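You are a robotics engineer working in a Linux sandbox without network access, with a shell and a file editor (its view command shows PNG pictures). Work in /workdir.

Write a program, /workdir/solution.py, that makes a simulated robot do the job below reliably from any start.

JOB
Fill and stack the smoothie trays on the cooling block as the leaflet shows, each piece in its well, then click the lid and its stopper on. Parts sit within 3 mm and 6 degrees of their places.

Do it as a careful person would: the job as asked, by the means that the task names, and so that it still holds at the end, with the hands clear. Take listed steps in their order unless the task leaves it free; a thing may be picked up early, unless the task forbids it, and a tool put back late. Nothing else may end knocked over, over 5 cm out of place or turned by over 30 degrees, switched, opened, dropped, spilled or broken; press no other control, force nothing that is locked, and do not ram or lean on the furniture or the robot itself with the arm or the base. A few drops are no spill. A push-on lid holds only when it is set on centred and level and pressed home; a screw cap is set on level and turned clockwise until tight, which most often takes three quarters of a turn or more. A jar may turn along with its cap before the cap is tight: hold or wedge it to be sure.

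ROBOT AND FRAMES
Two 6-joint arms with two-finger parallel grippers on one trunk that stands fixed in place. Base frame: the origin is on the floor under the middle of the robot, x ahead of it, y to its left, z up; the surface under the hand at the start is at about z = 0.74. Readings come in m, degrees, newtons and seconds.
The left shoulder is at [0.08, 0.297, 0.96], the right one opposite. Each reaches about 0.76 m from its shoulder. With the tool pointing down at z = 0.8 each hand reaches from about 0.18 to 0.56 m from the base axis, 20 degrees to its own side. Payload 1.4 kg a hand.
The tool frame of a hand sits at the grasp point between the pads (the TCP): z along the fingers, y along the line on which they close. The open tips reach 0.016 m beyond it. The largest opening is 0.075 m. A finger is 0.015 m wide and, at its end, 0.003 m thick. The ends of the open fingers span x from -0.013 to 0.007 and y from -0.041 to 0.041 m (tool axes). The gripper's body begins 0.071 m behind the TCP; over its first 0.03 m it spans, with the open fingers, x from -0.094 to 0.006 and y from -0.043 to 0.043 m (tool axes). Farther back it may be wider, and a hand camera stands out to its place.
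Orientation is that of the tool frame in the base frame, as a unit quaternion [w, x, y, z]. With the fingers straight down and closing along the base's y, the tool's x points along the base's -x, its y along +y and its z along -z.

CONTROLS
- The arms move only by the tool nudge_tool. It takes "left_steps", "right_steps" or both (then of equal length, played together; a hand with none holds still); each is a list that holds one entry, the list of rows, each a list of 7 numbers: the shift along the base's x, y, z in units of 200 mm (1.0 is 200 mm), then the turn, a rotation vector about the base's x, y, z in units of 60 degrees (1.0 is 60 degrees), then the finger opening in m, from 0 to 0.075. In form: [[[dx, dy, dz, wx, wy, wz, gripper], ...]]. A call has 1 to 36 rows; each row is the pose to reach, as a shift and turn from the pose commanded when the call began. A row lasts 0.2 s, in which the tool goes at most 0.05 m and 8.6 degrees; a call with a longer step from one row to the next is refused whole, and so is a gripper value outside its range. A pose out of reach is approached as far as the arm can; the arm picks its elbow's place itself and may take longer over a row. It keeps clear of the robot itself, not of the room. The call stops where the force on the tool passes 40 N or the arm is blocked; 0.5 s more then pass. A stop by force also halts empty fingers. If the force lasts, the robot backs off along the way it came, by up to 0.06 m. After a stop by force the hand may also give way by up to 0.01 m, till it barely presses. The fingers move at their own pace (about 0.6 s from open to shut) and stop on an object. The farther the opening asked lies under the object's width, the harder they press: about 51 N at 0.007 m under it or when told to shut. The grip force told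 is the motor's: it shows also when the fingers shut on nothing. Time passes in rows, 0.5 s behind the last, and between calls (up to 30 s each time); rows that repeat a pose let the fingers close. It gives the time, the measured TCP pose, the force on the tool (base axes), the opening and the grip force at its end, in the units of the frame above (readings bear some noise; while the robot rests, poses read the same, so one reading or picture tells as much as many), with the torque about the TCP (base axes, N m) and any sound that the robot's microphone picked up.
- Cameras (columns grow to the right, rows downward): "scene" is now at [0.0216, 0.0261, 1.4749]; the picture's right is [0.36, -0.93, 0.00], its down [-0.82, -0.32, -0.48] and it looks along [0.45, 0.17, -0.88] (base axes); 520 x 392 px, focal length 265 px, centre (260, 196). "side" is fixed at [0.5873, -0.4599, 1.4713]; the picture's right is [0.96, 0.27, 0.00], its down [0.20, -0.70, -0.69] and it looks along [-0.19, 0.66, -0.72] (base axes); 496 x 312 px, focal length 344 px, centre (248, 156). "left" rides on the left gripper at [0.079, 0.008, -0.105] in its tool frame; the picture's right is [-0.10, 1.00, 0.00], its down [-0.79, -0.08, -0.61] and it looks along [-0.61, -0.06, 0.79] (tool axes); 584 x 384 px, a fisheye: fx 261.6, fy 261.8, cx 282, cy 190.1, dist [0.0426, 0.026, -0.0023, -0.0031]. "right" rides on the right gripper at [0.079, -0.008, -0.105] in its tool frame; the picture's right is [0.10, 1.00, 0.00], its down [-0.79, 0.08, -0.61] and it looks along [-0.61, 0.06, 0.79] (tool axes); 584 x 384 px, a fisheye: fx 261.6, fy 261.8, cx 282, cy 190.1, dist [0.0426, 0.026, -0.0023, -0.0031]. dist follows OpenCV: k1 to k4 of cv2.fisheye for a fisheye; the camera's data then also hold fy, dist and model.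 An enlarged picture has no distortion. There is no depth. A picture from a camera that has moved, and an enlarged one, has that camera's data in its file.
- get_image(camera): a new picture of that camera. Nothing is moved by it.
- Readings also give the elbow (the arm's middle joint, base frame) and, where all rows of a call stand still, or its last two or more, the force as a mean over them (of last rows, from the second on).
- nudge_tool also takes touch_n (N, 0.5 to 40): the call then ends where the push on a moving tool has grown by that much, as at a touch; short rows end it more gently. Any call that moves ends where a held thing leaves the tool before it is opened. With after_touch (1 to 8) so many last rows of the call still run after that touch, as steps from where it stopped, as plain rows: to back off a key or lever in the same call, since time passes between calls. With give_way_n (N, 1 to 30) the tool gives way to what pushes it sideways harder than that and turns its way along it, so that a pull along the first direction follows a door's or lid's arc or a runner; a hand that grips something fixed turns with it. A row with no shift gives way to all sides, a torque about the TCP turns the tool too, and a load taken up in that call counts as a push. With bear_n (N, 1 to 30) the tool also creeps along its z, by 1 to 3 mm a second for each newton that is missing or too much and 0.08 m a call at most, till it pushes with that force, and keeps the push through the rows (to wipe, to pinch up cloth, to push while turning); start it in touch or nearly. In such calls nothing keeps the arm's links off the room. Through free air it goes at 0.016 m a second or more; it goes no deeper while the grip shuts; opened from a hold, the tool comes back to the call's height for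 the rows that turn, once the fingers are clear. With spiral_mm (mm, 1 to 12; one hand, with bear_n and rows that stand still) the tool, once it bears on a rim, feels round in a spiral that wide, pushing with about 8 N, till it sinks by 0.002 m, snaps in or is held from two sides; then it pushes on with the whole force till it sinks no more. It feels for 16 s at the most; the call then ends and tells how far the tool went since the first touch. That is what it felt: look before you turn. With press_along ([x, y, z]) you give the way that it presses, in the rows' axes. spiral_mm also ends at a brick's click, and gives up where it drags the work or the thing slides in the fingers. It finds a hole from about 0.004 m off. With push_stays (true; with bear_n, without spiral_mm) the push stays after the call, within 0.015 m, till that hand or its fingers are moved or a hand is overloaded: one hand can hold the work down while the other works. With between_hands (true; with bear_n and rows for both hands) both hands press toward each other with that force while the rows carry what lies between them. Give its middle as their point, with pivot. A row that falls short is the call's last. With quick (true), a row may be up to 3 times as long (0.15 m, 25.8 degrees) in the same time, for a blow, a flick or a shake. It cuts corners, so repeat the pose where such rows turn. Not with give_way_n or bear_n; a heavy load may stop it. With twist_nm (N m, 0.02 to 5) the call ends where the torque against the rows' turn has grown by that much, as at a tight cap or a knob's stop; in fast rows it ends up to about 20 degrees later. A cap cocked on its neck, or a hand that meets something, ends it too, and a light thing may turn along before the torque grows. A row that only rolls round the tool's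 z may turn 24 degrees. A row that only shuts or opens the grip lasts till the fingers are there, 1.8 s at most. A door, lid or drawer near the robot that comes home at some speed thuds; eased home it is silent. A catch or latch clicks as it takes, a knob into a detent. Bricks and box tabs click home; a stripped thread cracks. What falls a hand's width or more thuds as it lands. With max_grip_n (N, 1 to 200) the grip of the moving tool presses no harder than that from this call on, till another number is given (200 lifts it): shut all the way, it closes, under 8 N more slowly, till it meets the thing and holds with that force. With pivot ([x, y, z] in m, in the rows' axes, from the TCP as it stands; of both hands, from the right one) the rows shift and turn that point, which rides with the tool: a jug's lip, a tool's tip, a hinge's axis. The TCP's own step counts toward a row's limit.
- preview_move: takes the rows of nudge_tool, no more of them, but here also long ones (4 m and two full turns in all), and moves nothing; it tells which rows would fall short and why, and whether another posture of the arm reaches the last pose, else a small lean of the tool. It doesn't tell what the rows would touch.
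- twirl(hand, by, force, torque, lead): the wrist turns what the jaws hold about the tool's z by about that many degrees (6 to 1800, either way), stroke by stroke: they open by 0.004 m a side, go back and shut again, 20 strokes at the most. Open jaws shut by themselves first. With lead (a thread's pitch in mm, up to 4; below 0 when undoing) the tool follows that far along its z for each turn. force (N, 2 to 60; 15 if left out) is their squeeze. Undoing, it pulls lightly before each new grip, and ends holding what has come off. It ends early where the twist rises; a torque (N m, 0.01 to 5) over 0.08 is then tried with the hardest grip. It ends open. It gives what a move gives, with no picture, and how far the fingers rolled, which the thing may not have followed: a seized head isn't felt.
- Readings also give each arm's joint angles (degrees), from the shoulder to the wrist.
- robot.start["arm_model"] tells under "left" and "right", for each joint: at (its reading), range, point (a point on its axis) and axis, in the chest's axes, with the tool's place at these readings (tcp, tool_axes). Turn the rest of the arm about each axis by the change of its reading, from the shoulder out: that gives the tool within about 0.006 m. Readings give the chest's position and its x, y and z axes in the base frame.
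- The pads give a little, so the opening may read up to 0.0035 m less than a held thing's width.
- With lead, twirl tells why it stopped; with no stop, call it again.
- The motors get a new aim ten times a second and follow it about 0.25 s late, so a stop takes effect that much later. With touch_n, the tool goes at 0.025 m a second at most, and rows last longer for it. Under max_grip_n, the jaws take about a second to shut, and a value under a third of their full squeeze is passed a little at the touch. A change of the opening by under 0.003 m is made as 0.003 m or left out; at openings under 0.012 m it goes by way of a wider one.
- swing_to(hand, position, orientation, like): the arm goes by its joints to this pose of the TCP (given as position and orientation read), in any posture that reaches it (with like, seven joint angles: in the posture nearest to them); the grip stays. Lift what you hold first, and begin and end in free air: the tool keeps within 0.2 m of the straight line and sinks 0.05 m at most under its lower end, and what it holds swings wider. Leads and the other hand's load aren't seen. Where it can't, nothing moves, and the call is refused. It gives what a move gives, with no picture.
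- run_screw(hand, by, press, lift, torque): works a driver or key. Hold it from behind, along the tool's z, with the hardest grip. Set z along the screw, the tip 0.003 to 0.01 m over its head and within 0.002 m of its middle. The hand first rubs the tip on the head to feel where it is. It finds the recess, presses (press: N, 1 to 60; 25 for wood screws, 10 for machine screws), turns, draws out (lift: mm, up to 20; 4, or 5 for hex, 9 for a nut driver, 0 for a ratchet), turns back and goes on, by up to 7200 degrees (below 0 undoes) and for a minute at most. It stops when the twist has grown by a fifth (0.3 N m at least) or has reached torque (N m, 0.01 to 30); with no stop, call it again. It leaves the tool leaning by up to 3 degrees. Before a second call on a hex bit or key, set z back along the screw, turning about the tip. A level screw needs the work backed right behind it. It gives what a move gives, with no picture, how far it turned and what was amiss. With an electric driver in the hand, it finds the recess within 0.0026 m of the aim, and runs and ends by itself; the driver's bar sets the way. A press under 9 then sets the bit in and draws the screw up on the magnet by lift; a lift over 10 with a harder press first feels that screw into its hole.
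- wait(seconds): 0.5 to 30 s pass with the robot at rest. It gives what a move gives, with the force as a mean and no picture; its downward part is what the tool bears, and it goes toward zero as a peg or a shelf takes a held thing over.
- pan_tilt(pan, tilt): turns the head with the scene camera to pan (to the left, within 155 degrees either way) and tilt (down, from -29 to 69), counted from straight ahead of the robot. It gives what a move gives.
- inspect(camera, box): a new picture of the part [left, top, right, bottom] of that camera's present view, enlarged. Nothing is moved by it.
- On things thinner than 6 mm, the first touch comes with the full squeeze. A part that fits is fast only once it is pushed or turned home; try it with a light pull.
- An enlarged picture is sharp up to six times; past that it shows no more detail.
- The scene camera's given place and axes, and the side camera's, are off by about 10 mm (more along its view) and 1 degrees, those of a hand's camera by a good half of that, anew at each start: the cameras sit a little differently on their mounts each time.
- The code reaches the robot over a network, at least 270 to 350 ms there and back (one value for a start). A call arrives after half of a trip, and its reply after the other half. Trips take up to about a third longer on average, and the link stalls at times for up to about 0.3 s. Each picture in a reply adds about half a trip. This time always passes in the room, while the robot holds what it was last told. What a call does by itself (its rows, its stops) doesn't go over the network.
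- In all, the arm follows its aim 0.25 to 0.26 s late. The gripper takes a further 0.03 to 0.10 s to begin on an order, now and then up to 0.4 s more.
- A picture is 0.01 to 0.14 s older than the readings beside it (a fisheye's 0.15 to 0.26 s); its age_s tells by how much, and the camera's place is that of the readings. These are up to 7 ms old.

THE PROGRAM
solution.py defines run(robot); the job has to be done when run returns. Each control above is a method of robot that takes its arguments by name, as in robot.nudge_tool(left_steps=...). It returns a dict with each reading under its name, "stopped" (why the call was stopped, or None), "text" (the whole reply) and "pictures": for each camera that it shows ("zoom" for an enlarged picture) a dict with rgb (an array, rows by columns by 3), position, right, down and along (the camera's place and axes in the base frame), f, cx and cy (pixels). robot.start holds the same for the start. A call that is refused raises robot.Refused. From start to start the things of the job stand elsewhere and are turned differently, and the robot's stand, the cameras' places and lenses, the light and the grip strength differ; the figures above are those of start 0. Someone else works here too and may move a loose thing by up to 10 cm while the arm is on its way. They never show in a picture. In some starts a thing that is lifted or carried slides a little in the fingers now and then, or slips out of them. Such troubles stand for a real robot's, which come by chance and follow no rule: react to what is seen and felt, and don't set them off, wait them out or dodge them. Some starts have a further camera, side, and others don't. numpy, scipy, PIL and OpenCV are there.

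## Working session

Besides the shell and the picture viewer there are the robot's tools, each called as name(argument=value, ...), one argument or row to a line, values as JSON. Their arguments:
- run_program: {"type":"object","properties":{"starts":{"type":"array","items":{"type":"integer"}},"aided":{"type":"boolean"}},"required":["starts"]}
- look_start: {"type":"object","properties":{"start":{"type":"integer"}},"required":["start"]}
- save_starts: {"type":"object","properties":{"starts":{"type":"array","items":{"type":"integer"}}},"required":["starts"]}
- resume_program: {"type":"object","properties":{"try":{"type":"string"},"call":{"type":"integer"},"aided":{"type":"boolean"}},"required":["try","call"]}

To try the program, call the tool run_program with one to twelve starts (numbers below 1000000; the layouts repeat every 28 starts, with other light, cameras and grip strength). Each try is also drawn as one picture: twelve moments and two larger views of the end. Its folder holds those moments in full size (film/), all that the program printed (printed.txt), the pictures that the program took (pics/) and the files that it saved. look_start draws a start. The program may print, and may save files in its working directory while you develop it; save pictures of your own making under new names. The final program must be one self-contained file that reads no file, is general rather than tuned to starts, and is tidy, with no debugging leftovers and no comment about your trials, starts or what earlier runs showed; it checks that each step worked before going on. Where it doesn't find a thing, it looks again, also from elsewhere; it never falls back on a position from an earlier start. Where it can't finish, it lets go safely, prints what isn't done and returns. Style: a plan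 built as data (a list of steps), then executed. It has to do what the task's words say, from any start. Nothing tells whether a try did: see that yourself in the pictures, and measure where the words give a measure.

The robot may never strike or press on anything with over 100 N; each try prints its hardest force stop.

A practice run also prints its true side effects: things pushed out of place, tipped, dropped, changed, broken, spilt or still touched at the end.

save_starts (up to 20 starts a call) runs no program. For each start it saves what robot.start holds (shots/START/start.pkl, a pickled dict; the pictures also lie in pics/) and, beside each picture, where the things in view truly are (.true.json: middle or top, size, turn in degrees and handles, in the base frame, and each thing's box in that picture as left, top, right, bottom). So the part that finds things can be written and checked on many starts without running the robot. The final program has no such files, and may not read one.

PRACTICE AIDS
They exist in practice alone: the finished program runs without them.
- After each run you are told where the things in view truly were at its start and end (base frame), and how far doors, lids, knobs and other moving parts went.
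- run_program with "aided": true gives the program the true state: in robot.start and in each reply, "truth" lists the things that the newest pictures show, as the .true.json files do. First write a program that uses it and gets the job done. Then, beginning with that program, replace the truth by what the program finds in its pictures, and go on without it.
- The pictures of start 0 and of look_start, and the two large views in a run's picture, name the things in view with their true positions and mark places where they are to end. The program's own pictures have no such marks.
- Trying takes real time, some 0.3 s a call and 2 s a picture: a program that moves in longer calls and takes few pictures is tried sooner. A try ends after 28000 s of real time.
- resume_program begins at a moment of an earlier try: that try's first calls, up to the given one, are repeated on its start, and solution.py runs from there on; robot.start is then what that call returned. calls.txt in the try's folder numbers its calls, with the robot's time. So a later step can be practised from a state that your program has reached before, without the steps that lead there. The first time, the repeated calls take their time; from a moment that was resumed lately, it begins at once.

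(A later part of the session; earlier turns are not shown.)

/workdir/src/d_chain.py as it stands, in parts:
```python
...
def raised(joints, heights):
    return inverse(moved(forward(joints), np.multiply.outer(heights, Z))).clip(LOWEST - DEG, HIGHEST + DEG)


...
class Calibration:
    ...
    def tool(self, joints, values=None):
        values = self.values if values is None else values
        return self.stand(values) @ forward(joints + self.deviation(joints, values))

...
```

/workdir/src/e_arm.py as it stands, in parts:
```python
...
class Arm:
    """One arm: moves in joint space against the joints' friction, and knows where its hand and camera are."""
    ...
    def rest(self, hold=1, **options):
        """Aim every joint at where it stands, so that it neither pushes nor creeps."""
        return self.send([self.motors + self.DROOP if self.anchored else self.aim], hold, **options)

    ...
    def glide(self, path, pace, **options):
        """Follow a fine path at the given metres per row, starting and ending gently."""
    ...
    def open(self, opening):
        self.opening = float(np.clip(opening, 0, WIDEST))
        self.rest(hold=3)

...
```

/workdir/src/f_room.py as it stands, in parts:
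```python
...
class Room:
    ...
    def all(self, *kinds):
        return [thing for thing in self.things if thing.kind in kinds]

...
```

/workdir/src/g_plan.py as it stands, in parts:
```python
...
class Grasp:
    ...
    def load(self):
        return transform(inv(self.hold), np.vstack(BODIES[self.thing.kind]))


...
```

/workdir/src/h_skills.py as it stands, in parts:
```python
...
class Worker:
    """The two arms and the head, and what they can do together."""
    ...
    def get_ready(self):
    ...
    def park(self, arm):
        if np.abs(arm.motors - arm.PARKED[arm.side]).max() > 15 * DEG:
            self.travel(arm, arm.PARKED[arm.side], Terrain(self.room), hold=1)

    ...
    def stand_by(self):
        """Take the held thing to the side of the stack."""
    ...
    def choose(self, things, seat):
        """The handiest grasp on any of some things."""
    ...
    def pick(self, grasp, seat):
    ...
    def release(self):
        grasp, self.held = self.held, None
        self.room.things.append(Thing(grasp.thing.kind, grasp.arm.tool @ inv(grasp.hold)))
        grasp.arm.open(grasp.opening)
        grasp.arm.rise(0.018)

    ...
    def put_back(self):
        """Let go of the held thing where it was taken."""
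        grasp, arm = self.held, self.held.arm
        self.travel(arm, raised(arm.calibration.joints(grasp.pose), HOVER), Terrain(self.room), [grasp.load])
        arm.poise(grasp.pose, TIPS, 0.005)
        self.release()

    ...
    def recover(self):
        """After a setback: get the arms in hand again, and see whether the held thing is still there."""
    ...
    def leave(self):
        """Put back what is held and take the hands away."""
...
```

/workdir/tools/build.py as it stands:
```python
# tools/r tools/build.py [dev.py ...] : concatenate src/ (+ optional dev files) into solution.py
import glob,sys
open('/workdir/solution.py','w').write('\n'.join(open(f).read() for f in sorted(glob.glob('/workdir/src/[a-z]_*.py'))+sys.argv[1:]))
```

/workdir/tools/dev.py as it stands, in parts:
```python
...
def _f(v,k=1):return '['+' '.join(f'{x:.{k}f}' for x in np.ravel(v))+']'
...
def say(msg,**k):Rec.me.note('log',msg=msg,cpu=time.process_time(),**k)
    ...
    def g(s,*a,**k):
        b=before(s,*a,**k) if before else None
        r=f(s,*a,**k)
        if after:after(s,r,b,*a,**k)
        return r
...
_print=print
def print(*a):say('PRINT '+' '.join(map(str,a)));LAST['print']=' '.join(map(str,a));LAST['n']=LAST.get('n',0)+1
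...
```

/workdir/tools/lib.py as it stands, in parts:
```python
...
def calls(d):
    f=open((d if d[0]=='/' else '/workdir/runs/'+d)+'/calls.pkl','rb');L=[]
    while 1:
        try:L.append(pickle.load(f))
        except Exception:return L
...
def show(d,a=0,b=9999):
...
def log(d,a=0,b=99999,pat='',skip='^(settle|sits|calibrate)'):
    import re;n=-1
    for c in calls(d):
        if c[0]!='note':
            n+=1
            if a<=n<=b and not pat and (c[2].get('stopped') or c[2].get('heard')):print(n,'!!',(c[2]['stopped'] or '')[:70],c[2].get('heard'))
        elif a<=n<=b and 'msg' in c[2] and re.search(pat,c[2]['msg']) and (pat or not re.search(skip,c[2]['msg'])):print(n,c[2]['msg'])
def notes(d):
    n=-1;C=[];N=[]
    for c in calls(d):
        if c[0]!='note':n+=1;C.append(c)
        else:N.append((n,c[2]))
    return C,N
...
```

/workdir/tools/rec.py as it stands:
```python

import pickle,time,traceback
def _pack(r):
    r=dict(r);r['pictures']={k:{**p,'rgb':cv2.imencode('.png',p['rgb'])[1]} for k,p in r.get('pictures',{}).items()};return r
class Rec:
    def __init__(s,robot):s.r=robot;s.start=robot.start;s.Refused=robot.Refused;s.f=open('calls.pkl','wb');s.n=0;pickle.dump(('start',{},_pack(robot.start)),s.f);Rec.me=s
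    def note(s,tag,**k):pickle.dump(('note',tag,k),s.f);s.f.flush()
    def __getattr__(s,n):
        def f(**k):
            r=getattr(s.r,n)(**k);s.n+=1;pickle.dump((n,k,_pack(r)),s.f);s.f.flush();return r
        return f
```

```bash
cd /workdir; df -h /workdir | tail -1; nproc
```

```text
/dev/vda        252G  7.6G   74G  10% /
2
```

```bash
cd /workdir && tools/r <<'E'
from t19 import *
show('032_start6',738,775)
E
```

```text
738 inspect scene
739 inspect scene
740 inspect scene
   # survey b/y/g/p ban1 apr2 dat2 sto1 pin1 lid1
   # sits date True sup 0.77 d [-0.4 -0.3 0.0 -0.0 -0.0 -1.2]
   # sits date True sup 0.68 d [-0.7 0.2 -0.0 0.0 0.0 -0.1]
   # === banana in the pink tray (middle)
   # choose left banana at [339.5 -186.4 760.0] yaw 143 tilt 0.0 cost 2.5 w 0.031 lean 23 direct True
741 inspect scene
742 l 36 d 354.8 -734.5 -174.8 | p 323.5 -193.9 818.3 | q -61.1 60.3 51.8 43.2 -3.8 4.1 | F -3 6 1 | g 41.6 0.0  
743 l 4 d 0.0 0.0 0.0 | p 324.0 -194.5 818.8 | q -61.1 60.3 51.6 43.2 -3.8 4.1 | F -4 6 1 | g 41.6 0.1  
744 inspect left
   # resting banana sup 0.67 [338.9 -184.5 759.7] yaw 146 tilt 0.4 floors [0.750]
   # approach left banana at [338.9 -184.5 759.7] yaw 146 tilt 0.4 cost 2.6 w 0.031 lean 22 direct True
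745 l 10 d 6.7 6.2 -21.8 | p 326.6 -192.3 797.6 | q -60.9 62.8 51.3 42.0 -2.5 1.5 | F -2 5 1 | g 41.6 0.0  
   # settle 0 calls miss 2.5/2.5 off [-0.3 -0.8 3.9 0.6 0.3 0.0]
746 l 13 d -5.3 1.2 -12.7 | p 324.9 -191.1 776.3 | q -61.0 62.9 56.3 36.2 -2.6 1.5 | F 1 -3 1 | g 41.6 0.0  
747 l 6 d 1.0 -4.5 4.0 | p 325.4 -194.2 777.1 | q -61.1 62.9 56.3 35.5 -2.6 1.5 | F 1 -3 -1 | g 41.6 0.1  
748 l 6 d -4.0 5.3 -1.7 | p 324.7 -192.6 776.6 | q -61.1 62.9 56.3 35.9 -2.6 1.5 | F -2 0 -0 | g 41.6 0.0  
   # settle 3 calls miss 0.4/1.0 off [-0.4 -0.0 -0.4 -0.3 -0.1 0.0]
   # settle 0 calls miss 0.4/1.0 off [-0.4 -0.0 -0.4 -0.3 -0.1 0.0]
749 l 10 d 1.6 -2.8 0.8 | p 325.0 -192.6 776.7 | q -61.1 62.9 56.4 35.9 -2.6 1.5 | F 1 -3 0 | g 29.2 3.3  
   # shut gap 29.2 force 3.3
750 l 9 d 3.4 1.1 23.9 | p 326.2 -191.8 797.2 | q -60.9 62.7 51.6 41.9 -2.7 1.7 | F -2 1 -0 | g 29.2 3.1  
751 inspect left
   # check_hold banana sup 0.56 d [-0.4 -0.2 0.0 -0.0 0.5 0.1]
752 l 16 d 2.7 310.9 87.1 | p 331.0 117.1 893.6 | q -33.2 3.2 122.2 30.6 -1.9 1.0 | F 1 -2 1 | g 25.7 5.7  
   # carried to [344.3 121.3 844.0] yaw 174 tilt 0.1 lean 23
753 inspect left
   # sight pink sup 0.53 d [-0.4 -0.5 -0.7 0.0 -0.1 0.0]
754 inspect left
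   # check_hold banana sup 0.53 d [1.4 0.7 0.5 0.2 0.9 0.4]
755 l 10 d 0.1 -1.1 -26.9 | p 331.6 115.7 869.1 | q -33.4 6.0 125.1 25.2 -1.6 0.1 | F -0 -0 1 | g 25.7 5.9  
756 l 7 d 0.0 -1.6 -1.7 | p 331.0 115.5 861.9 | q -33.4 5.9 127.3 21.9 -1.7 0.1 | F 1 -1 0 | g 25.7 5.9  
   # settle 1 calls miss 1.8/2.0 off [-1.6 0.0 -1.3 0.5 0.8 0.0]
   # lowered h 7.0 miss 1.8 off [-1.6 0.0 5.7 0.5 0.8 0.0]
757 inspect left
   # sight pink sup 0.46 d [0.3 -0.3 0.6 -0.0 -0.2 0.1]
758 inspect left
   # check_hold banana sup 0.53 d [-0.1 0.4 0.1 0.5 -0.0 -0.3]
759 l 6 d 0.4 -0.2 -2.6 | p 331.5 116.4 858.8 | q -33.7 5.9 128.3 20.5 -0.8 0.1 | F 1 -0 0 | g 25.7 6.3  
760 l 6 d 3.9 -5.4 6.6 | p 330.9 115.1 859.2 | q -33.7 5.9 128.2 20.5 -1.3 0.1 | F -1 1 -1 | g 25.7 5.5  
761 l 6 d 2.7 3.1 0.3 | p 332.2 116.4 859.5 | q -33.6 5.9 128.2 20.5 -0.9 0.2 | F -0 0 -1 | g 25.7 5.8  
762 l 6 d -0.1 -1.0 0.4 | p 332.2 115.8 859.6 | q -33.7 5.9 128.1 20.5 -0.9 0.1 | F 0 0 -1 | g 25.7 6.0  
   # settle 4 calls miss 1.1/0.9 off [-0.6 0.8 -0.6 0.3 0.3 0.1]
   # lowered h 2.5 miss 1.1 off [-0.6 0.8 1.9 0.3 0.3 0.1]
763 inspect left
   # sight pink sup 0.49 d [0.4 -0.4 0.7 -0.2 -0.3 0.1]
764 inspect left
   # check_hold banana sup 0.55 d [0.1 0.3 0.0 1.4 -1.0 -1.6]
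765 l 6 d -0.7 -0.9 -0.0 | p 332.3 115.2 859.9 | q -34.8 5.9 128.0 20.5 1.0 1.0 | F -0 1 -1 | g 25.7 5.6  
766 l 5 d -5.9 0.8 -4.3 | p 331.4 114.3 860.0 | q -34.8 5.9 128.1 20.5 0.5 0.9 | F 0 -0 0 | g 25.7 6.0  
767 l 5 d 5.3 -1.9 4.4 | p 332.2 114.5 860.1 | q -34.7 5.9 128.0 20.5 0.6 0.9 | F -1 1 -1 | g 25.7 6.2  
   # settle 3 calls miss 0.6/0.9 off [-0.5 0.2 -0.3 -0.3 -0.3 -0.2]
   # lowered h 2.5 miss 0.6 off [-0.5 0.2 2.2 -0.3 -0.3 -0.2]
768 l 4 d -4.0 3.8 -4.3 | p 332.2 114.5 860.2 | q -34.7 5.9 128.0 20.5 0.6 0.9 | F 1 -1 -1 | g 41.6 0.0  
769 l 8 d 2.6 -0.3 21.2 | p 333.2 114.1 877.4 | q -34.7 5.9 123.0 27.7 0.6 0.9 | F -1 1 -2 | g 41.6 0.1  
770 l 26 d -362.5 422.9 100.2 | p -26.3 536.4 974.3 | q 110.1 5.5 100.1 74.8 0.0 -0.3 | F 0 1 -2 | g 41.6 0.1  
771 inspect scene
772 inspect scene
773 inspect scene
774 inspect scene
   # survey b/y/g/p ban1 apr2 dat2 sto1 pin1 lid1
   # sits date True sup 0.77 d [-0.4 -0.3 0.0 -0.0 -0.0 -1.1]
   # sits date True sup 0.65 d [-0.7 0.2 -0.0 0.0 0.0 0.0]
775 inspect scene
   # sits banana False sup 0.55 d [-0.7 -2.6 -0.0 -0.0 0.0 3.7]
   # === banana in the pink tray (middle)
   # choose left banana at [348.7 121.2 843.0] yaw 142 tilt 0.0 cost 0.2 w 0.031 lean 0 direct True
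```

```bash
cd /workdir && ls runs/032_start6; cat runs/032_start6/printed.txt | tail -5; tools/r <<'E'
from t19 import *
import re
rows=[]
for d in sorted(glob.glob('runs/03[012]_*')):
    d=d[5:];C,N=notes(d)
    kind=None
    for n,k in N:
        m=k.get('msg','')
        if m.startswith('approach'):kind=m.split()[2]
        if m.startswith('shut') and kind in('banana','date'):
            h='left' if 'left_steps' in C[n][1] else 'right';seq=[];i=n
            pg=[C[j][2][h+'_finger_gap'] for j in range(n-3,n) if C[j][0]=='nudge_tool'][-1]
            while i<len(C):
                if C[i][0]=='nudge_tool':
                    if h+'_steps' not in C[i][1] or C[i][1][h+'_steps'][0][-1][-1]>0:break
                    seq.append((C[i][2][h+'_finger_gap']*1e3,C[i][2][h+'_finger_force']))
                i+=1
            s=np.array(seq);rows.append((kind,pg*1e3,s[0,0],s[0,1],s[:,1].max(),s[:,0].min()))
            if s[:,1].max()>4.9 or s[0,0]-s[:,0].min()>1:print(d,n,kind,round(pg*1e3,1),' '.join(f'{g:.1f}/{f}' for g,f in seq[:7]),'max',s[:,1].max())
for k in('banana','date'):
    R=np.array([r[1:] for r in rows if r[0]==k]);print(k,len(R));print(np.percentile(R,[0,5,25,50,75,95,100],axis=0))
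E
```

```text
calls.pkl
calls.txt
film
film.png
printed.txt
solution.py
cpu 60 prints 6 All steps are done.
030_start119 132 date 31.1 18.9/4.9 18.9/4.6 18.9/5.0 18.9/4.9 18.9/4.7 18.9/5.2 18.9/5.1 max 5.3
030_start119 694 date 31.9 18.9/5.8 18.9/5.3 18.9/5.5 18.9/5.3 18.9/5.7 max 5.8
032_start14 194 banana 42.3 30.4/0.8 25.5/4.8 26.6/5.9 26.6/5.7 26.6/5.6 26.6/5.3 26.6/5.5 max 5.9
032_start14 604 date 30.4 18.9/5.3 18.9/5.6 18.9/4.8 18.9/4.8 18.9/5.3 18.9/4.6 max 5.6
032_start14 624 date 31.5 19.6/0.7 17.8/19.5 18.5/5.7 18.5/5.1 18.5/5.3 18.5/5.8 18.5/5.4 max 19.5
032_start14 681 date 31.5 19.2/2.7 19.2/3.3 18.9/5.2 18.9/6.0 18.9/5.7 18.9/5.1 18.9/5.4 max 6.0
032_start16 98 date 31.5 17.2/5.6 17.4/5.7 17.4/5.1 17.4/5.1 17.4/4.9 17.4/5.3 17.4/5.1 max 5.7
032_start16 486 date 29.3 18.5/5.2 18.5/5.5 18.5/5.0 18.5/4.9 18.5/4.5 18.5/5.3 18.5/5.2 max 5.5
032_start19 157 date 31.8 18.6/5.5 18.6/6.0 18.6/6.0 18.6/5.9 18.6/6.0 18.6/5.5 max 6.0
032_start19 672 banana 42.4 28.0/7.0 28.4/5.7 28.4/5.4 28.4/5.9 28.4/6.4 28.4/5.7 28.4/5.8 max 7.0
032_start22 232 banana 42.2 27.8/5.4 27.8/5.4 27.8/5.3 27.8/5.0 27.8/5.7 27.8/5.2 27.8/4.8 max 5.7
032_start22 444 banana 40.6 28.6/5.5 28.6/5.1 28.6/5.6 28.6/5.3 28.6/5.3 28.6/5.1 28.6/5.6 max 5.7
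032_start6 643 date 31.3 18.9/3.3 18.9/3.6 18.1/5.7 18.1/5.8 18.1/6.2 18.1/5.5 18.1/6.6 max 6.6
032_start6 684 date 29.4 18.1/7.4 18.1/6.5 18.1/6.1 18.1/6.2 18.4/6.1 18.4/6.0 18.1/5.7 max 7.4
032_start6 749 banana 41.6 29.2/3.3 29.2/3.1 25.7/5.7 25.7/5.9 25.7/5.9 25.7/6.3 25.7/5.5 max 6.3
032_start9 338 banana 42.2 29.4/2.3 29.4/2.1 0.0/7.7 0.0/28.0 0.0/27.8 0.0/28.2 max 28.2
032_start9 642 banana 41.6 29.1/3.6 29.1/3.3 25.9/4.6 26.6/5.9 26.6/5.7 26.6/5.4 26.6/5.4 max 5.9
032_start9 742 date 32.6 18.2/6.0 18.2/6.4 18.2/6.0 18.2/5.9 18.2/5.9 18.2/5.7 18.2/6.3 max 6.4
banana 88
[[40.6  27.8   0.6   1.2   0.  ]
 [41.5  29.1   0.97  1.94 27.87]
 [41.6  29.3   1.9   2.4  29.3 ]
 [42.   29.5   2.45  2.95 29.45]
 [42.3  29.7   3.1   3.6  29.7 ]
 [42.4  29.96  3.93  5.83 29.86]
 [42.5  30.5   7.   28.2  30.5 ]]
date 68
[[29.3  17.2   0.7   1.5  17.2 ]
 [30.61 18.54  1.17  1.83 18.14]
 [31.3  18.98  2.3   2.68 18.9 ]
 [31.5  19.2   3.05  3.5  19.1 ]
 [31.9  19.4   3.92  4.38 19.4 ]
 [51.7  39.16  5.56  6.26 39.16]
 [52.   39.4   7.4  19.5  39.4 ]]
```

```bash
cd /workdir && cat > tools/x6.py <<'E'

def experiment(robot):
    w=Worker(robot);w.get_ready();sh=Arm.shut;off=[0]
    def shut(a,f):
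        sh(a,f);g,F=a.gap,a.grip_force;a.opening=a.gap-off[0];a.rest(hold=1);say(f'FIX off {off[0]*1e3:.1f}: {g*1e3:.1f}/{F} -> {a.gap*1e3:.1f}/{a.grip_force}')
    Arm.shut=shut
    for i,t in enumerate(w.room.all('banana','date')):
        off[0]=[.0004,.0008,.0012,.0018,.0025][i%5]
        try:
            w.recover();w.pick(w.choose([t],None),None);a=w.held.arm;s=f'{a.gap*1e3:.1f}/{a.grip_force}'
            w.stand_by();say(f'FIX {t.kind} lifted {s} carried {a.gap*1e3:.1f}/{a.grip_force}');w.put_back();w.park(a)
        except Setback as e:print(e);w.leave()
E
tools/r tools/build.py tools/rec.py tools/dev.py tools/x6.py
```

```text
(no output)
```

run_program(
  starts=[6,14],
  aided=true,
)

```text
start 6: the program ran to its end; ended at 491 s after 189 calls; force stops 0; side effects: none; picture: runs/033_start6/film.png
truly, at the start (base frame, m): cooling block middle [0.339, 0.123, 0.755], turned -170.0 degrees; yellow freezer tray middle [0.453, 0.503, 0.768], turned -90.0 degrees; banana round middle [0.332, -0.187, 0.76], turned 10.0 degrees; banana round middle [0.421, -0.257, 0.76], turned -120.0 degrees; banana round middle [0.332, -0.072, 0.76], turned 11.0 degrees; large date middle [0.278, -0.05, 0.758], turned 160.0 degrees; large date middle [0.38, -0.103, 0.758], turned -79.0 degrees; green freezer tray middle [0.417, 0.315, 0.768], turned 0.0 degrees; banana round middle [0.332, -0.018, 0.76], turned 11.0 degrees; dried apricot middle [0.277, -0.131, 0.758], turned -10.0 degrees; banana round middle [0.276, -0.24, 0.76], turned -16.0 degrees; brazil nut middle [0.332, -0.26, 0.758], turned 116.0 degrees; brazil nut middle [0.386, -0.188, 0.758], turned 1.0 degrees; pink freezer tray middle [0.293, 0.504, 0.768], turned -90.0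 degrees; dried apricot middle [0.222, -0.105, 0.751], turned 56.0 degrees; banana round middle [0.276, -0.184, 0.76], turned -11.0 degrees
truly, at the end (base frame, m): cooling block middle [0.339, 0.123, 0.755], turned -170.0 degrees; yellow freezer tray middle [0.453, 0.503, 0.768], turned -90.0 degrees; banana round middle [0.334, -0.188, 0.76], turned 10.0 degrees; banana round middle [0.42, -0.258, 0.76], turned -120.0 degrees; banana round middle [0.332, -0.069, 0.76], turned 11.0 degrees; large date middle [0.278, -0.05, 0.758], turned 160.0 degrees; large date middle [0.351, -0.111, 0.758], turned -77.0 degrees; green freezer tray middle [0.417, 0.315, 0.768], turned 0.0 degrees; banana round middle [0.332, -0.017, 0.76], turned 11.0 degrees; dried apricot middle [0.277, -0.131, 0.758], turned -10.0 degrees; banana round middle [0.275, -0.241, 0.76], turned -17.0 degrees; brazil nut middle [0.332, -0.26, 0.758], turned 116.0 degrees; brazil nut middle [0.386, -0.188, 0.758], turned 1.0 degrees; pink freezer tray middle [0.293, 0.504, 0.768], turned -90.0 degrees; dried apricot middle [0.222, -0.105, 0.751], turned 56.0 degrees; banana round middle [0.277, -0.183, 0.76], turned -11.0 degrees
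cpu 9 prints 1 the date is no longer where it was

start 14: the program ran to its end; ended at 548 s after 215 calls; force stops 0; side effects: pack yellow banana broken; picture: runs/033_start14/film.png
truly, at the start (base frame, m): cooling block middle [0.534, 0.189, 0.755], turned 160.0 degrees; yellow freezer tray middle [0.575, 0.57, 0.768], turned -90.0 degrees; banana round middle [0.432, -0.137, 0.76], turned 10.0 degrees; banana round middle [0.429, -0.079, 0.76], turned 13.0 degrees; banana round middle [0.432, -0.022, 0.76], turned 11.0 degrees; large date middle [0.524, -0.154, 0.758], turned 4.0 degrees; large date middle [0.485, -0.023, 0.758], turned 0.0 degrees; green freezer tray middle [0.536, 0.399, 0.768], turned -2.0 degrees; banana round middle [0.432, 0.032, 0.76], turned 11.0 degrees; dried apricot middle [0.377, -0.081, 0.758], turned -10.0 degrees; banana round middle [0.323, -0.152, 0.755], turned 174.0 degrees; brazil nut middle [0.519, -0.208, 0.758], turned -69.0 degrees; brazil nut middle [0.437, -0.203, 0.758], turned 155.0 degrees; pink freezer tray middle [0.415, 0.57, 0.768], turned -90.0 degrees; dried apricot middle [0.374, -0.024, 0.758], turned -18.0 degrees; banana round middle [0.376, -0.134, 0.76], turned -11.0 degrees
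truly, at the end (base frame, m): cooling block middle [0.534, 0.189, 0.755], turned 160.0 degrees; yellow freezer tray middle [0.575, 0.57, 0.768], turned -90.0 degrees; banana round middle [0.412, -0.282, 0.75], turned -3.0 degrees; banana round middle [0.429, -0.08, 0.76], turned 13.0 degrees; banana round middle [0.433, -0.022, 0.76], turned 11.0 degrees; large date middle [0.526, -0.154, 0.758], turned 2.0 degrees; large date middle [0.486, -0.025, 0.758], turned -1.0 degrees; green freezer tray middle [0.536, 0.399, 0.768], turned -2.0 degrees; banana round middle [0.432, 0.032, 0.76], turned 11.0 degrees; dried apricot middle [0.377, -0.081, 0.758], turned -10.0 degrees; banana round middle [0.323, -0.154, 0.755], turned 173.0 degrees; brazil nut middle [0.519, -0.208, 0.758], turned -69.0 degrees; brazil nut middle [0.437, -0.203, 0.758], turned 155.0 degrees; pink freezer tray middle [0.415, 0.57, 0.768], turned -90.0 degrees; dried apricot middle [0.374, -0.024, 0.758], turned -18.0 degrees; banana round middle [0.376, -0.136, 0.76], turned -10.0 degrees
cpu 10 prints 1 the right arm did not get there: stopped in row 10 (right hand): the h
```

```bash
cd /workdir && tools/r <<'E'
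from t19 import *
for d in('033_start6','033_start14'):
    print(d);log(d,pat='FIX|PRINT|^approach')
E
```

```text
033_start6
44 approach right banana at [283.6 -239.1 759.6] yaw 124 tilt 0.1 cost 5.1 w 0.031 lean 0 direct False
48 FIX off 0.4: 29.4/2.8 -> 29.4/2.5
51 FIX banana lifted 29.4/2.1 carried 29.4/2.4
59 approach right banana at [428.0 -258.5 759.4] yaw 153 tilt 0.3 cost 5.1 w 0.031 lean 0 direct False
64 FIX off 0.8: 29.7/1.8 -> 29.7/1.7
67 FIX banana lifted 29.7/1.8 carried 29.7/1.8
75 approach right banana at [339.3 -16.9 759.8] yaw 171 tilt 0.3 cost 5.2 w 0.031 lean 0 direct False
80 FIX off 1.2: 29.2/2.8 -> 29.2/3.3
83 FIX banana lifted 29.2/2.7 carried 29.2/2.9
91 approach right banana at [283.4 -182.3 759.8] yaw 138 tilt 0.1 cost 5.1 w 0.031 lean 0 direct False
95 FIX off 1.8: 29.7/2.6 -> 29.7/1.9
98 FIX banana lifted 29.7/2.3 carried 29.7/2.2
106 approach right banana at [337.9 -69.6 759.6] yaw 155 tilt 0.2 cost 5.5 w 0.031 lean 0 direct False
110 FIX off 2.5: 29.2/2.6 -> 29.2/3.6
113 FIX banana lifted 29.2/3.0 carried 29.2/3.0
121 approach right banana at [339.8 -186.2 759.5] yaw 150 tilt 0.2 cost 5.1 w 0.031 lean 0 direct False
125 FIX off 0.4: 29.4/2.7 -> 29.4/2.4
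128 FIX banana lifted 29.4/2.5 carried 29.4/1.8
136 PRINT the date is no longer where it was
142 approach right date at [535.9 -260.0 758.3] yaw 90 tilt 0.0 cost 5.6 w 0.02 lean 0 direct False
147 FIX off 1.2: 17.5/6.2 -> 17.5/5.9
150 FIX date lifted 17.5/5.1 carried 17.5/5.8
158 approach right date at [284.2 -47.5 758.4] yaw 159 tilt 0.0 cost 5.2 w 0.02 lean 7 direct False
166 FIX off 1.8: 19.2/3.7 -> 19.2/3.8
169 FIX date lifted 19.2/3.4 carried 19.2/3.7
177 approach right date at [389.8 -14.7 758.4] yaw -167 tilt 0.0 cost 5.3 w 0.02 lean 8 direct False
181 FIX off 2.5: 18.9/4.9 -> 18.9/4.7
184 FIX date lifted 18.9/4.4 carried 18.9/4.5
033_start14
44 approach right banana at [327.8 -152.4 754.5] yaw 103 tilt 26.6 cost 5.9 w 0.031 lean 7 direct False
49 FIX off 0.4: 29.4/2.2 -> 29.4/2.1
52 FIX banana lifted 29.4/2.5 carried 29.4/2.5
60 approach right date at [489.3 33.2 758.8] yaw -167 tilt 0.2 cost 6.3 w 0.02 lean 23 direct False
65 FIX off 0.8: 18.5/5.4 -> 18.5/5.4
68 FIX date lifted 18.5/5.8 carried 18.5/5.0
76 approach right date at [527.9 -153.9 758.5] yaw -177 tilt 0.1 cost 6.8 w 0.02 lean 15 direct False
80 FIX off 1.2: 19.2/3.0 -> 19.2/3.2
83 FIX date lifted 19.2/2.8 carried 19.2/2.8
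91 approach right date at [489.7 -23.2 758.7] yaw 179 tilt 0.1 cost 5.9 w 0.02 lean 23 direct False
97 FIX off 1.8: 18.9/4.1 -> 18.9/4.4
100 FIX date lifted 18.9/4.5 carried 18.9/4.1
108 approach right date at [380.6 -183.2 758.5] yaw 175 tilt 0.1 cost 5.3 w 0.02 lean 0 direct False
113 FIX off 2.5: 19.2/2.3 -> 19.2/2.5
116 FIX date lifted 19.2/2.4 carried 19.2/2.1
124 approach right banana at [438.3 31.7 759.9] yaw 169 tilt 0.2 cost 5.9 w 0.031 lean 15 direct False
128 FIX off 0.4: 29.7/2.1 -> 29.7/1.6
131 FIX banana lifted 29.7/1.6 carried 29.7/1.9
139 approach right banana at [436.7 -136.4 759.6] yaw 175 tilt 0.3 cost 5.4 w 0.031 lean 7 direct False
147 FIX off 0.8: 29.4/3.0 -> 29.4/3.0
150 PRINT the right arm did not get there: stopped in row 10 (right hand): the held thing left the tool; the commanded pose is now the measured one
161 approach right banana at [434.2 -78.3 759.8] yaw -172 tilt 0.3 cost 5.4 w 0.031 lean 7 direct False
167 FIX off 1.2: 29.4/1.4 -> 29.4/2.2
170 FIX banana lifted 29.4/1.4 carried 29.4/2.6
178 approach right banana at [381.4 -134.2 759.8] yaw -179 tilt 0.3 cost 5.5 w 0.031 lean 0 direct False
187 FIX off 1.8: 29.0/2.7 -> 29.0/3.9
190 FIX banana lifted 29.0/2.6 carried 29.0/3.5
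198 approach right banana at [438.0 -21.6 760.1] yaw -167 tilt 0.2 cost 5.9 w 0.031 lean 15 direct False
207 FIX off 2.5: 29.7/2.9 -> 29.7/2.0
210 FIX banana lifted 29.7/2.6 carried 29.7/3.0
```

```bash
cd /workdir && tools/r <<'E'
from t19 import *
show('033_start14',139,153)
C,N=notes('033_start14');print(C[150][2]['text'][:900])
r=np.array(C[150][1]['right_steps'][0]);print((r[:,:3]*200).round())
print()
show('032_start9',337,343)
E
ls runs | tr '\n' ' '; sed -n 148,153p runs/033_start14/calls.txt | cut -c1-300
```

```text
139 inspect right
   # resting banana sup 0.71 [436.7 -136.4 759.6] yaw 175 tilt 0.3 floors [0.750]
   # approach right banana at [436.7 -136.4 759.6] yaw 175 tilt 0.3 cost 5.4 w 0.031 lean 7 direct False
140 r 10 d -6.4 -3.2 -21.4 | p 431.9 -137.2 788.5 | q 23.3 44.6 86.6 43.9 1.0 -0.3 | F -4 -2 0 | g 41.6 0.0  
141 r 6 d -1.8 3.0 1.1 | p 433.5 -135.7 788.4 | q 23.3 44.5 86.7 43.3 1.1 -0.4 | F 2 0 0 | g 41.6 0.1  
142 r 6 d -4.9 -1.2 0.6 | p 428.4 -137.1 785.5 | q 23.4 44.5 87.6 43.2 1.2 -0.4 | F 0 -0 0 | g 41.6 0.0  
143 r 7 d 12.0 1.0 6.1 | p 432.2 -136.4 787.5 | q 23.3 44.5 87.0 43.2 1.1 -0.4 | F -2 -0 0 | g 41.6 0.0  
   # settle 3 calls miss 1.3/2.5 off [0.7 -1.1 0.5 -0.8 1.7 -0.2]
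144 r 12 d -7.6 0.4 -23.0 | p 430.3 -135.9 769.4 | q 23.4 44.5 91.6 36.7 1.2 -0.4 | F 1 0 -0 | g 41.6 0.1  
145 r 6 d 9.2 4.9 5.6 | p 430.4 -135.4 769.7 | q 23.5 44.5 91.5 36.6 1.1 -0.3 | F -2 -2 0 | g 41.6 0.1  
   # settle 2 calls miss 0.8/1.0 off [-0.1 -0.8 -0.1 0.0 -0.2 -0.1]
   # settle 0 calls miss 0.8/1.0 off [-0.1 -0.8 -0.1 0.0 -0.2 -0.1]
146 r 10 d -6.4 -6.8 -2.7 | p 430.8 -135.8 769.7 | q 23.4 44.5 91.5 36.7 1.1 -0.4 | F 0 0 -0 | g 29.4 3.0  
   # shut gap 29.4 force 3.0
147 r 2 d -0.1 -0.9 0.0 | p 430.8 -135.9 769.7 | q 23.4 44.5 91.5 36.7 1.1 -0.4 | F 0 0 0 | g 29.4 3.0  
   # FIX off 0.8: 29.4/3.0 -> 29.4/3.0
148 r 9 d 2.7 0.2 23.2 | p 431.5 -137.0 789.5 | q 23.3 44.5 86.5 44.1 1.1 -0.4 | F -2 -2 -1 | g 29.4 3.0  
149 inspect right
   # check_hold banana sup 0.73 d [-0.3 0.1 -0.2 0.4 1.3 0.4]
150 r 11 d -7.3 -146.3 97.1 | p 422.9 -278.6 879.6 | q 3.5 33.0 85.0 62.2 -0.2 -0.4 | F -1 -1 -2 | g 28.0 0.0 stopped in row 10 (right hand): the held thing left the tool; the commanded pose is now the measured one 
   # PRINT the right arm did not get there: stopped in row 10 (right hand): the held thing left the tool; the commanded pose is now the measured one
151 r 4 d 0.0 0.0 25.0 | p 419.4 -278.1 892.2 | q 3.6 33.0 82.2 66.4 -0.1 -0.4 | F -2 0 -1 | g 28.0 0.1  
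152 swing_to 
153 r 6 d 1.1 0.7 0.8 | p 419.9 -277.7 891.8 | q 3.7 33.0 82.2 66.2 -0.1 -0.5 | F 1 -0 0 | g 28.0 0.0  
time_s: 380.0
left_position: [-0.024, 0.5298, 0.9773]
left_orientation: [-0.002, 0.824, -0.566, 0.005]
left_contact_force: [0.2, 0.0, -0.3]
left_mean force: [-0.05, 0.08, -0.36]
left_torque: [0.0, -0.03, -0.04]
left_finger_gap: 0.0749
left_finger_force: 0.0
left_joint angles: [-110.5, 3.8, 0.0, 101.3, 75.1, 89.5, 0.5]
left_elbow: [0.0469, 0.335, 1.223]
right_position: [0.4229, -0.2786, 0.8796]
right_orientation: [-0.002, -0.035, 0.999, -0.002]
right_contact_force: [-0.7, -0.6, -1.5]
right_mean force: [-0.44, 0.01, -2.02]
right_torque: [-0.02, -0.05, 0.02]
right_finger_gap: 0.028
right_finger_force: 0.0
right_joint angles: [3.5, 33.0, 0.0, 85.0, 62.2, 90.2, -0.4]
right_elbow: [0.2229, -0.29, 1.1811]
right joints allow a turn about the tool's z of: [120.0, -120.0]
chest position: [-0.0001, -0.0, 0.9599]
chest axes: [[1.0, 0.0, 0.0], [0.0, 1.0, 0.0], [0.0, 0.0, 1.0]]
head pan, tilt: [18.0, 
[[   1.   -4.   13.]
 [  -4.  -18.   20.]
 [  -9.  -45.   34.]
 [ -10.  -81.   56.]
 [ -10. -114.   77.]
 [ -10. -137.   91.]
 [  -7. -146.   97.]
 [  -7. -146.   97.]
 [  -7. -146.   97.]
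 [  -7. -146.   97.]
 [  -7. -146.   97.]]

337 l 6 d 0.5 -0.2 1.3 | p 435.2 -19.6 767.6 | q -40.7 52.9 76.7 31.8 1.0 -0.6 | F -0 -2 0 | g 42.2 0.0  
   # settle 2 calls miss 0.4/1.0 off [0.0 -0.2 0.6 -0.4 -0.4 0.0]
   # settle 0 calls miss 0.4/1.0 off [0.0 -0.2 0.6 -0.4 -0.4 0.0]
338 l 10 d 1.5 -1.3 3.9 | p 435.4 -19.9 767.7 | q -40.7 52.9 76.6 31.8 1.0 -0.6 | F -0 1 -1 | g 29.4 2.3  
   # shut gap 29.4 force 2.3
339 l 9 d 1.9 -1.4 23.9 | p 434.2 -18.3 783.8 | q -40.7 53.2 71.8 38.9 1.0 -0.5 | F 0 1 -2 | g 29.4 2.1  
340 inspect left
   # check_hold banana sup 0.59 d [1.1 -0.1 0.1 0.1 0.8 0.4]
341 l 17 d 146.6 310.5 18.6 | p 478.3 48.9 801.0 | q -31.2 53.5 67.0 45.9 -0.4 4.0 | F -1 0 1 | g 0.0 7.7 stopped in row 5 (left hand): the held thing left the tool; the commanded pose is now the measured one 
   # PRINT banana in the yellow tray (round 2): the left arm did not get there: stopped in row 5 (left hand): the held thing left the tool; the commanded pose is now the measured one
342 l 4 d 0.0 0.0 25.0 | p 473.2 52.5 806.9 | q -31.1 53.6 65.3 49.4 -0.4 4.0 | F -1 1 -2 | g 0.0 28.0  
343 swing_to 
002_start1 004_start0 005_start0 006_start1 006_start15 007_start1 007_start10 007_start11 007_start12 007_start15 007_start2 007_start21 007_start23 007_start26 007_start27 007_start7 007_start8 008_start13 008_start3 008_start4 008_start6 008_start9 009_start4 009_start9 010_start4 010_start9 011_start4 011_start9 012_start0 012_start5 013_start8 014_start12 014_start8 015_start0 015_start12 015_start3 015_start8 016_start0 016_start12 016_start3 016_start8 017_start12 018_start12 019_start12 020_start12 021_start8 022_start8 023_start8 024_start1 024_start10 024_start11 024_start13 024_start18 024_start2 024_start21 024_start23 024_start24 024_start26 024_start5 024_start7 026_start2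 027_start2 028_start10 028_start26 028_start5 028_start7 029_start119 029_start14 029_start15 029_start16 029_start17 029_start4 029_start6 029_start9 030_start119 030_start4 031_start11 031_start15 031_start4 032_start11 032_start14 032_start15 032_start16 032_start17 032_start19 032_start20 032_start22 032_start27 032_start4 032_start6 032_start9 033_start14 033_start6 148 376.8 s nudge_tool
149 377.1 s inspect
150 380.0 s nudge_tool
151 381.6 s nudge_tool
152 382.6 s swing_to
153 384.6 s nudge_tool
```

```bash
cd /workdir && cat > tools/x7.py <<'E'

def experiment(robot):
    w=Worker(robot);w.get_ready()
    for kind,hs in (('banana',(.04,.06,.08,.10,.12,.15)),('date',(.06,.09,.12,.15))):
      for h,t in zip(hs,w.room.all(kind)):
        try:
            w.recover();w.pick(w.choose([t],None),None);g=w.held;a=g.arm
            a.glide(raised(a.motors,np.linspace(0,h-.02,6)),.018);_print(kind,_f(t.place,3),'fell',round((a.tool[2,3]-g.pose[2,3])*1e3));w.release();w.park(a)
        except Setback as e:print(e);w.leave()
E
tools/r tools/build.py tools/rec.py tools/dev.py tools/x7.py
```

```text
(no output)
```

run_program(
  starts=[16],
  aided=true,
)

```text
start 16: the program ran to its end; ended at 442 s after 176 calls; force stops 0; side effects: none; picture: runs/034_start16/film.png
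truly, at the start (base frame, m): cooling block middle [0.347, 0.09, 0.755], turned 18.0 degrees; yellow freezer tray middle [0.523, 0.47, 0.768], turned -14.0 degrees; banana round middle [0.332, -0.237, 0.76], turned 10.0 degrees; banana round middle [0.329, -0.179, 0.76], turned 13.0 degrees; banana round middle [0.332, -0.122, 0.76], turned 11.0 degrees; large date middle [0.384, -0.18, 0.758], turned -8.0 degrees; large date middle [0.385, -0.123, 0.758], turned 0.0 degrees; green freezer tray middle [0.44, 0.282, 0.768], turned 0.0 degrees; banana round middle [0.332, -0.068, 0.76], turned 11.0 degrees; dried apricot middle [0.277, -0.181, 0.758], turned -10.0 degrees; banana round middle [0.276, -0.29, 0.76], turned -16.0 degrees; brazil nut middle [0.385, -0.29, 0.758], turned -1.0 degrees; brazil nut middle [0.386, -0.238, 0.758], turned 1.0 degrees; pink freezer tray middle [0.315, 0.47, 0.768], turned -90.0 degrees; dried apricot middle [0.274, -0.124, 0.758], turned -18.0 degrees; banana round middle [0.276, -0.234, 0.76], turned -11.0 degrees
truly, at the end (base frame, m): cooling block middle [0.347, 0.09, 0.755], turned 18.0 degrees; yellow freezer tray middle [0.523, 0.47, 0.768], turned -14.0 degrees; banana round middle [0.33, -0.237, 0.76], turned 10.0 degrees; banana round middle [0.33, -0.179, 0.76], turned 14.0 degrees; banana round middle [0.328, -0.128, 0.76], turned 12.0 degrees; large date middle [0.383, -0.181, 0.758], turned -8.0 degrees; large date middle [0.416, -0.08, 0.759], turned 69.0 degrees; green freezer tray middle [0.44, 0.282, 0.768], turned 0.0 degrees; banana round middle [0.33, -0.072, 0.76], turned 10.0 degrees; dried apricot middle [0.277, -0.181, 0.758], turned -10.0 degrees; banana round middle [0.274, -0.29, 0.76], turned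 -12.0 degrees; brazil nut middle [0.385, -0.29, 0.758], turned -1.0 degrees; brazil nut middle [0.386, -0.238, 0.758], turned 1.0 degrees; pink freezer tray middle [0.315, 0.47, 0.768], turned -90.0 degrees; dried apricot middle [0.274, -0.124, 0.758], turned -18.0 degrees; banana round middle [0.266, -0.239, 0.76], turned -21.0 degrees
banana [0.347 -0.054 0.760] fell 38
banana [0.345 -0.166 0.760] fell 59
banana [0.348 -0.225 0.759] fell 78
banana [0.347 -0.107 0.760] fell 100
banana [0.292 -0.279 0.760] fell 120
banana [0.293 -0.222 0.760] fell 151
date [0.415 -0.033 0.761] fell 60
date [0.475 -0.282 0.758] fell 89
date [0.398 -0.110 0.758] fell 108
date [0.399 -0.168 0.758] fell 146
cpu 12 prints None
```

```bash
cd /workdir && cat > tools/x8.py <<'E'

def experiment(robot):
    f=open('/workdir/runs/033_start14/calls.pkl','rb');C=[]
    while len(C)<152:
        c=pickle.load(f)
        if c[0]!='note':C.append(c)
    for n in range(147,151):
        k=dict(C[n][1])
        if 'right_steps' in k:k['right_steps']=[[r[:6]+[0.] for r in k['right_steps'][0]]]
        r=getattr(robot,C[n][0])(**k)
        if 'right_steps' in k:_print(n,r['right_finger_gap'],r['right_finger_force'],r['stopped'],r.get('heard'))
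    r=robot.wait(seconds=2);_print(r.get('heard'))
E
tools/r tools/build.py tools/rec.py tools/dev.py tools/x8.py; tools/r <<'E'
from t19 import *
for d in('033_start14','034_start16','032_start9'):
    C,N=notes(d);print(d,[(n,c[2]['heard']) for n,c in enumerate(C) if c[2].get('heard')])
E
```

```text
033_start14 [(151, 'thud')]
034_start16 [(94, 'thud'), (107, 'thud'), (121, 'thud'), (149, 'thud'), (162, 'thud'), (174, 'thud')]
032_start9 []
```

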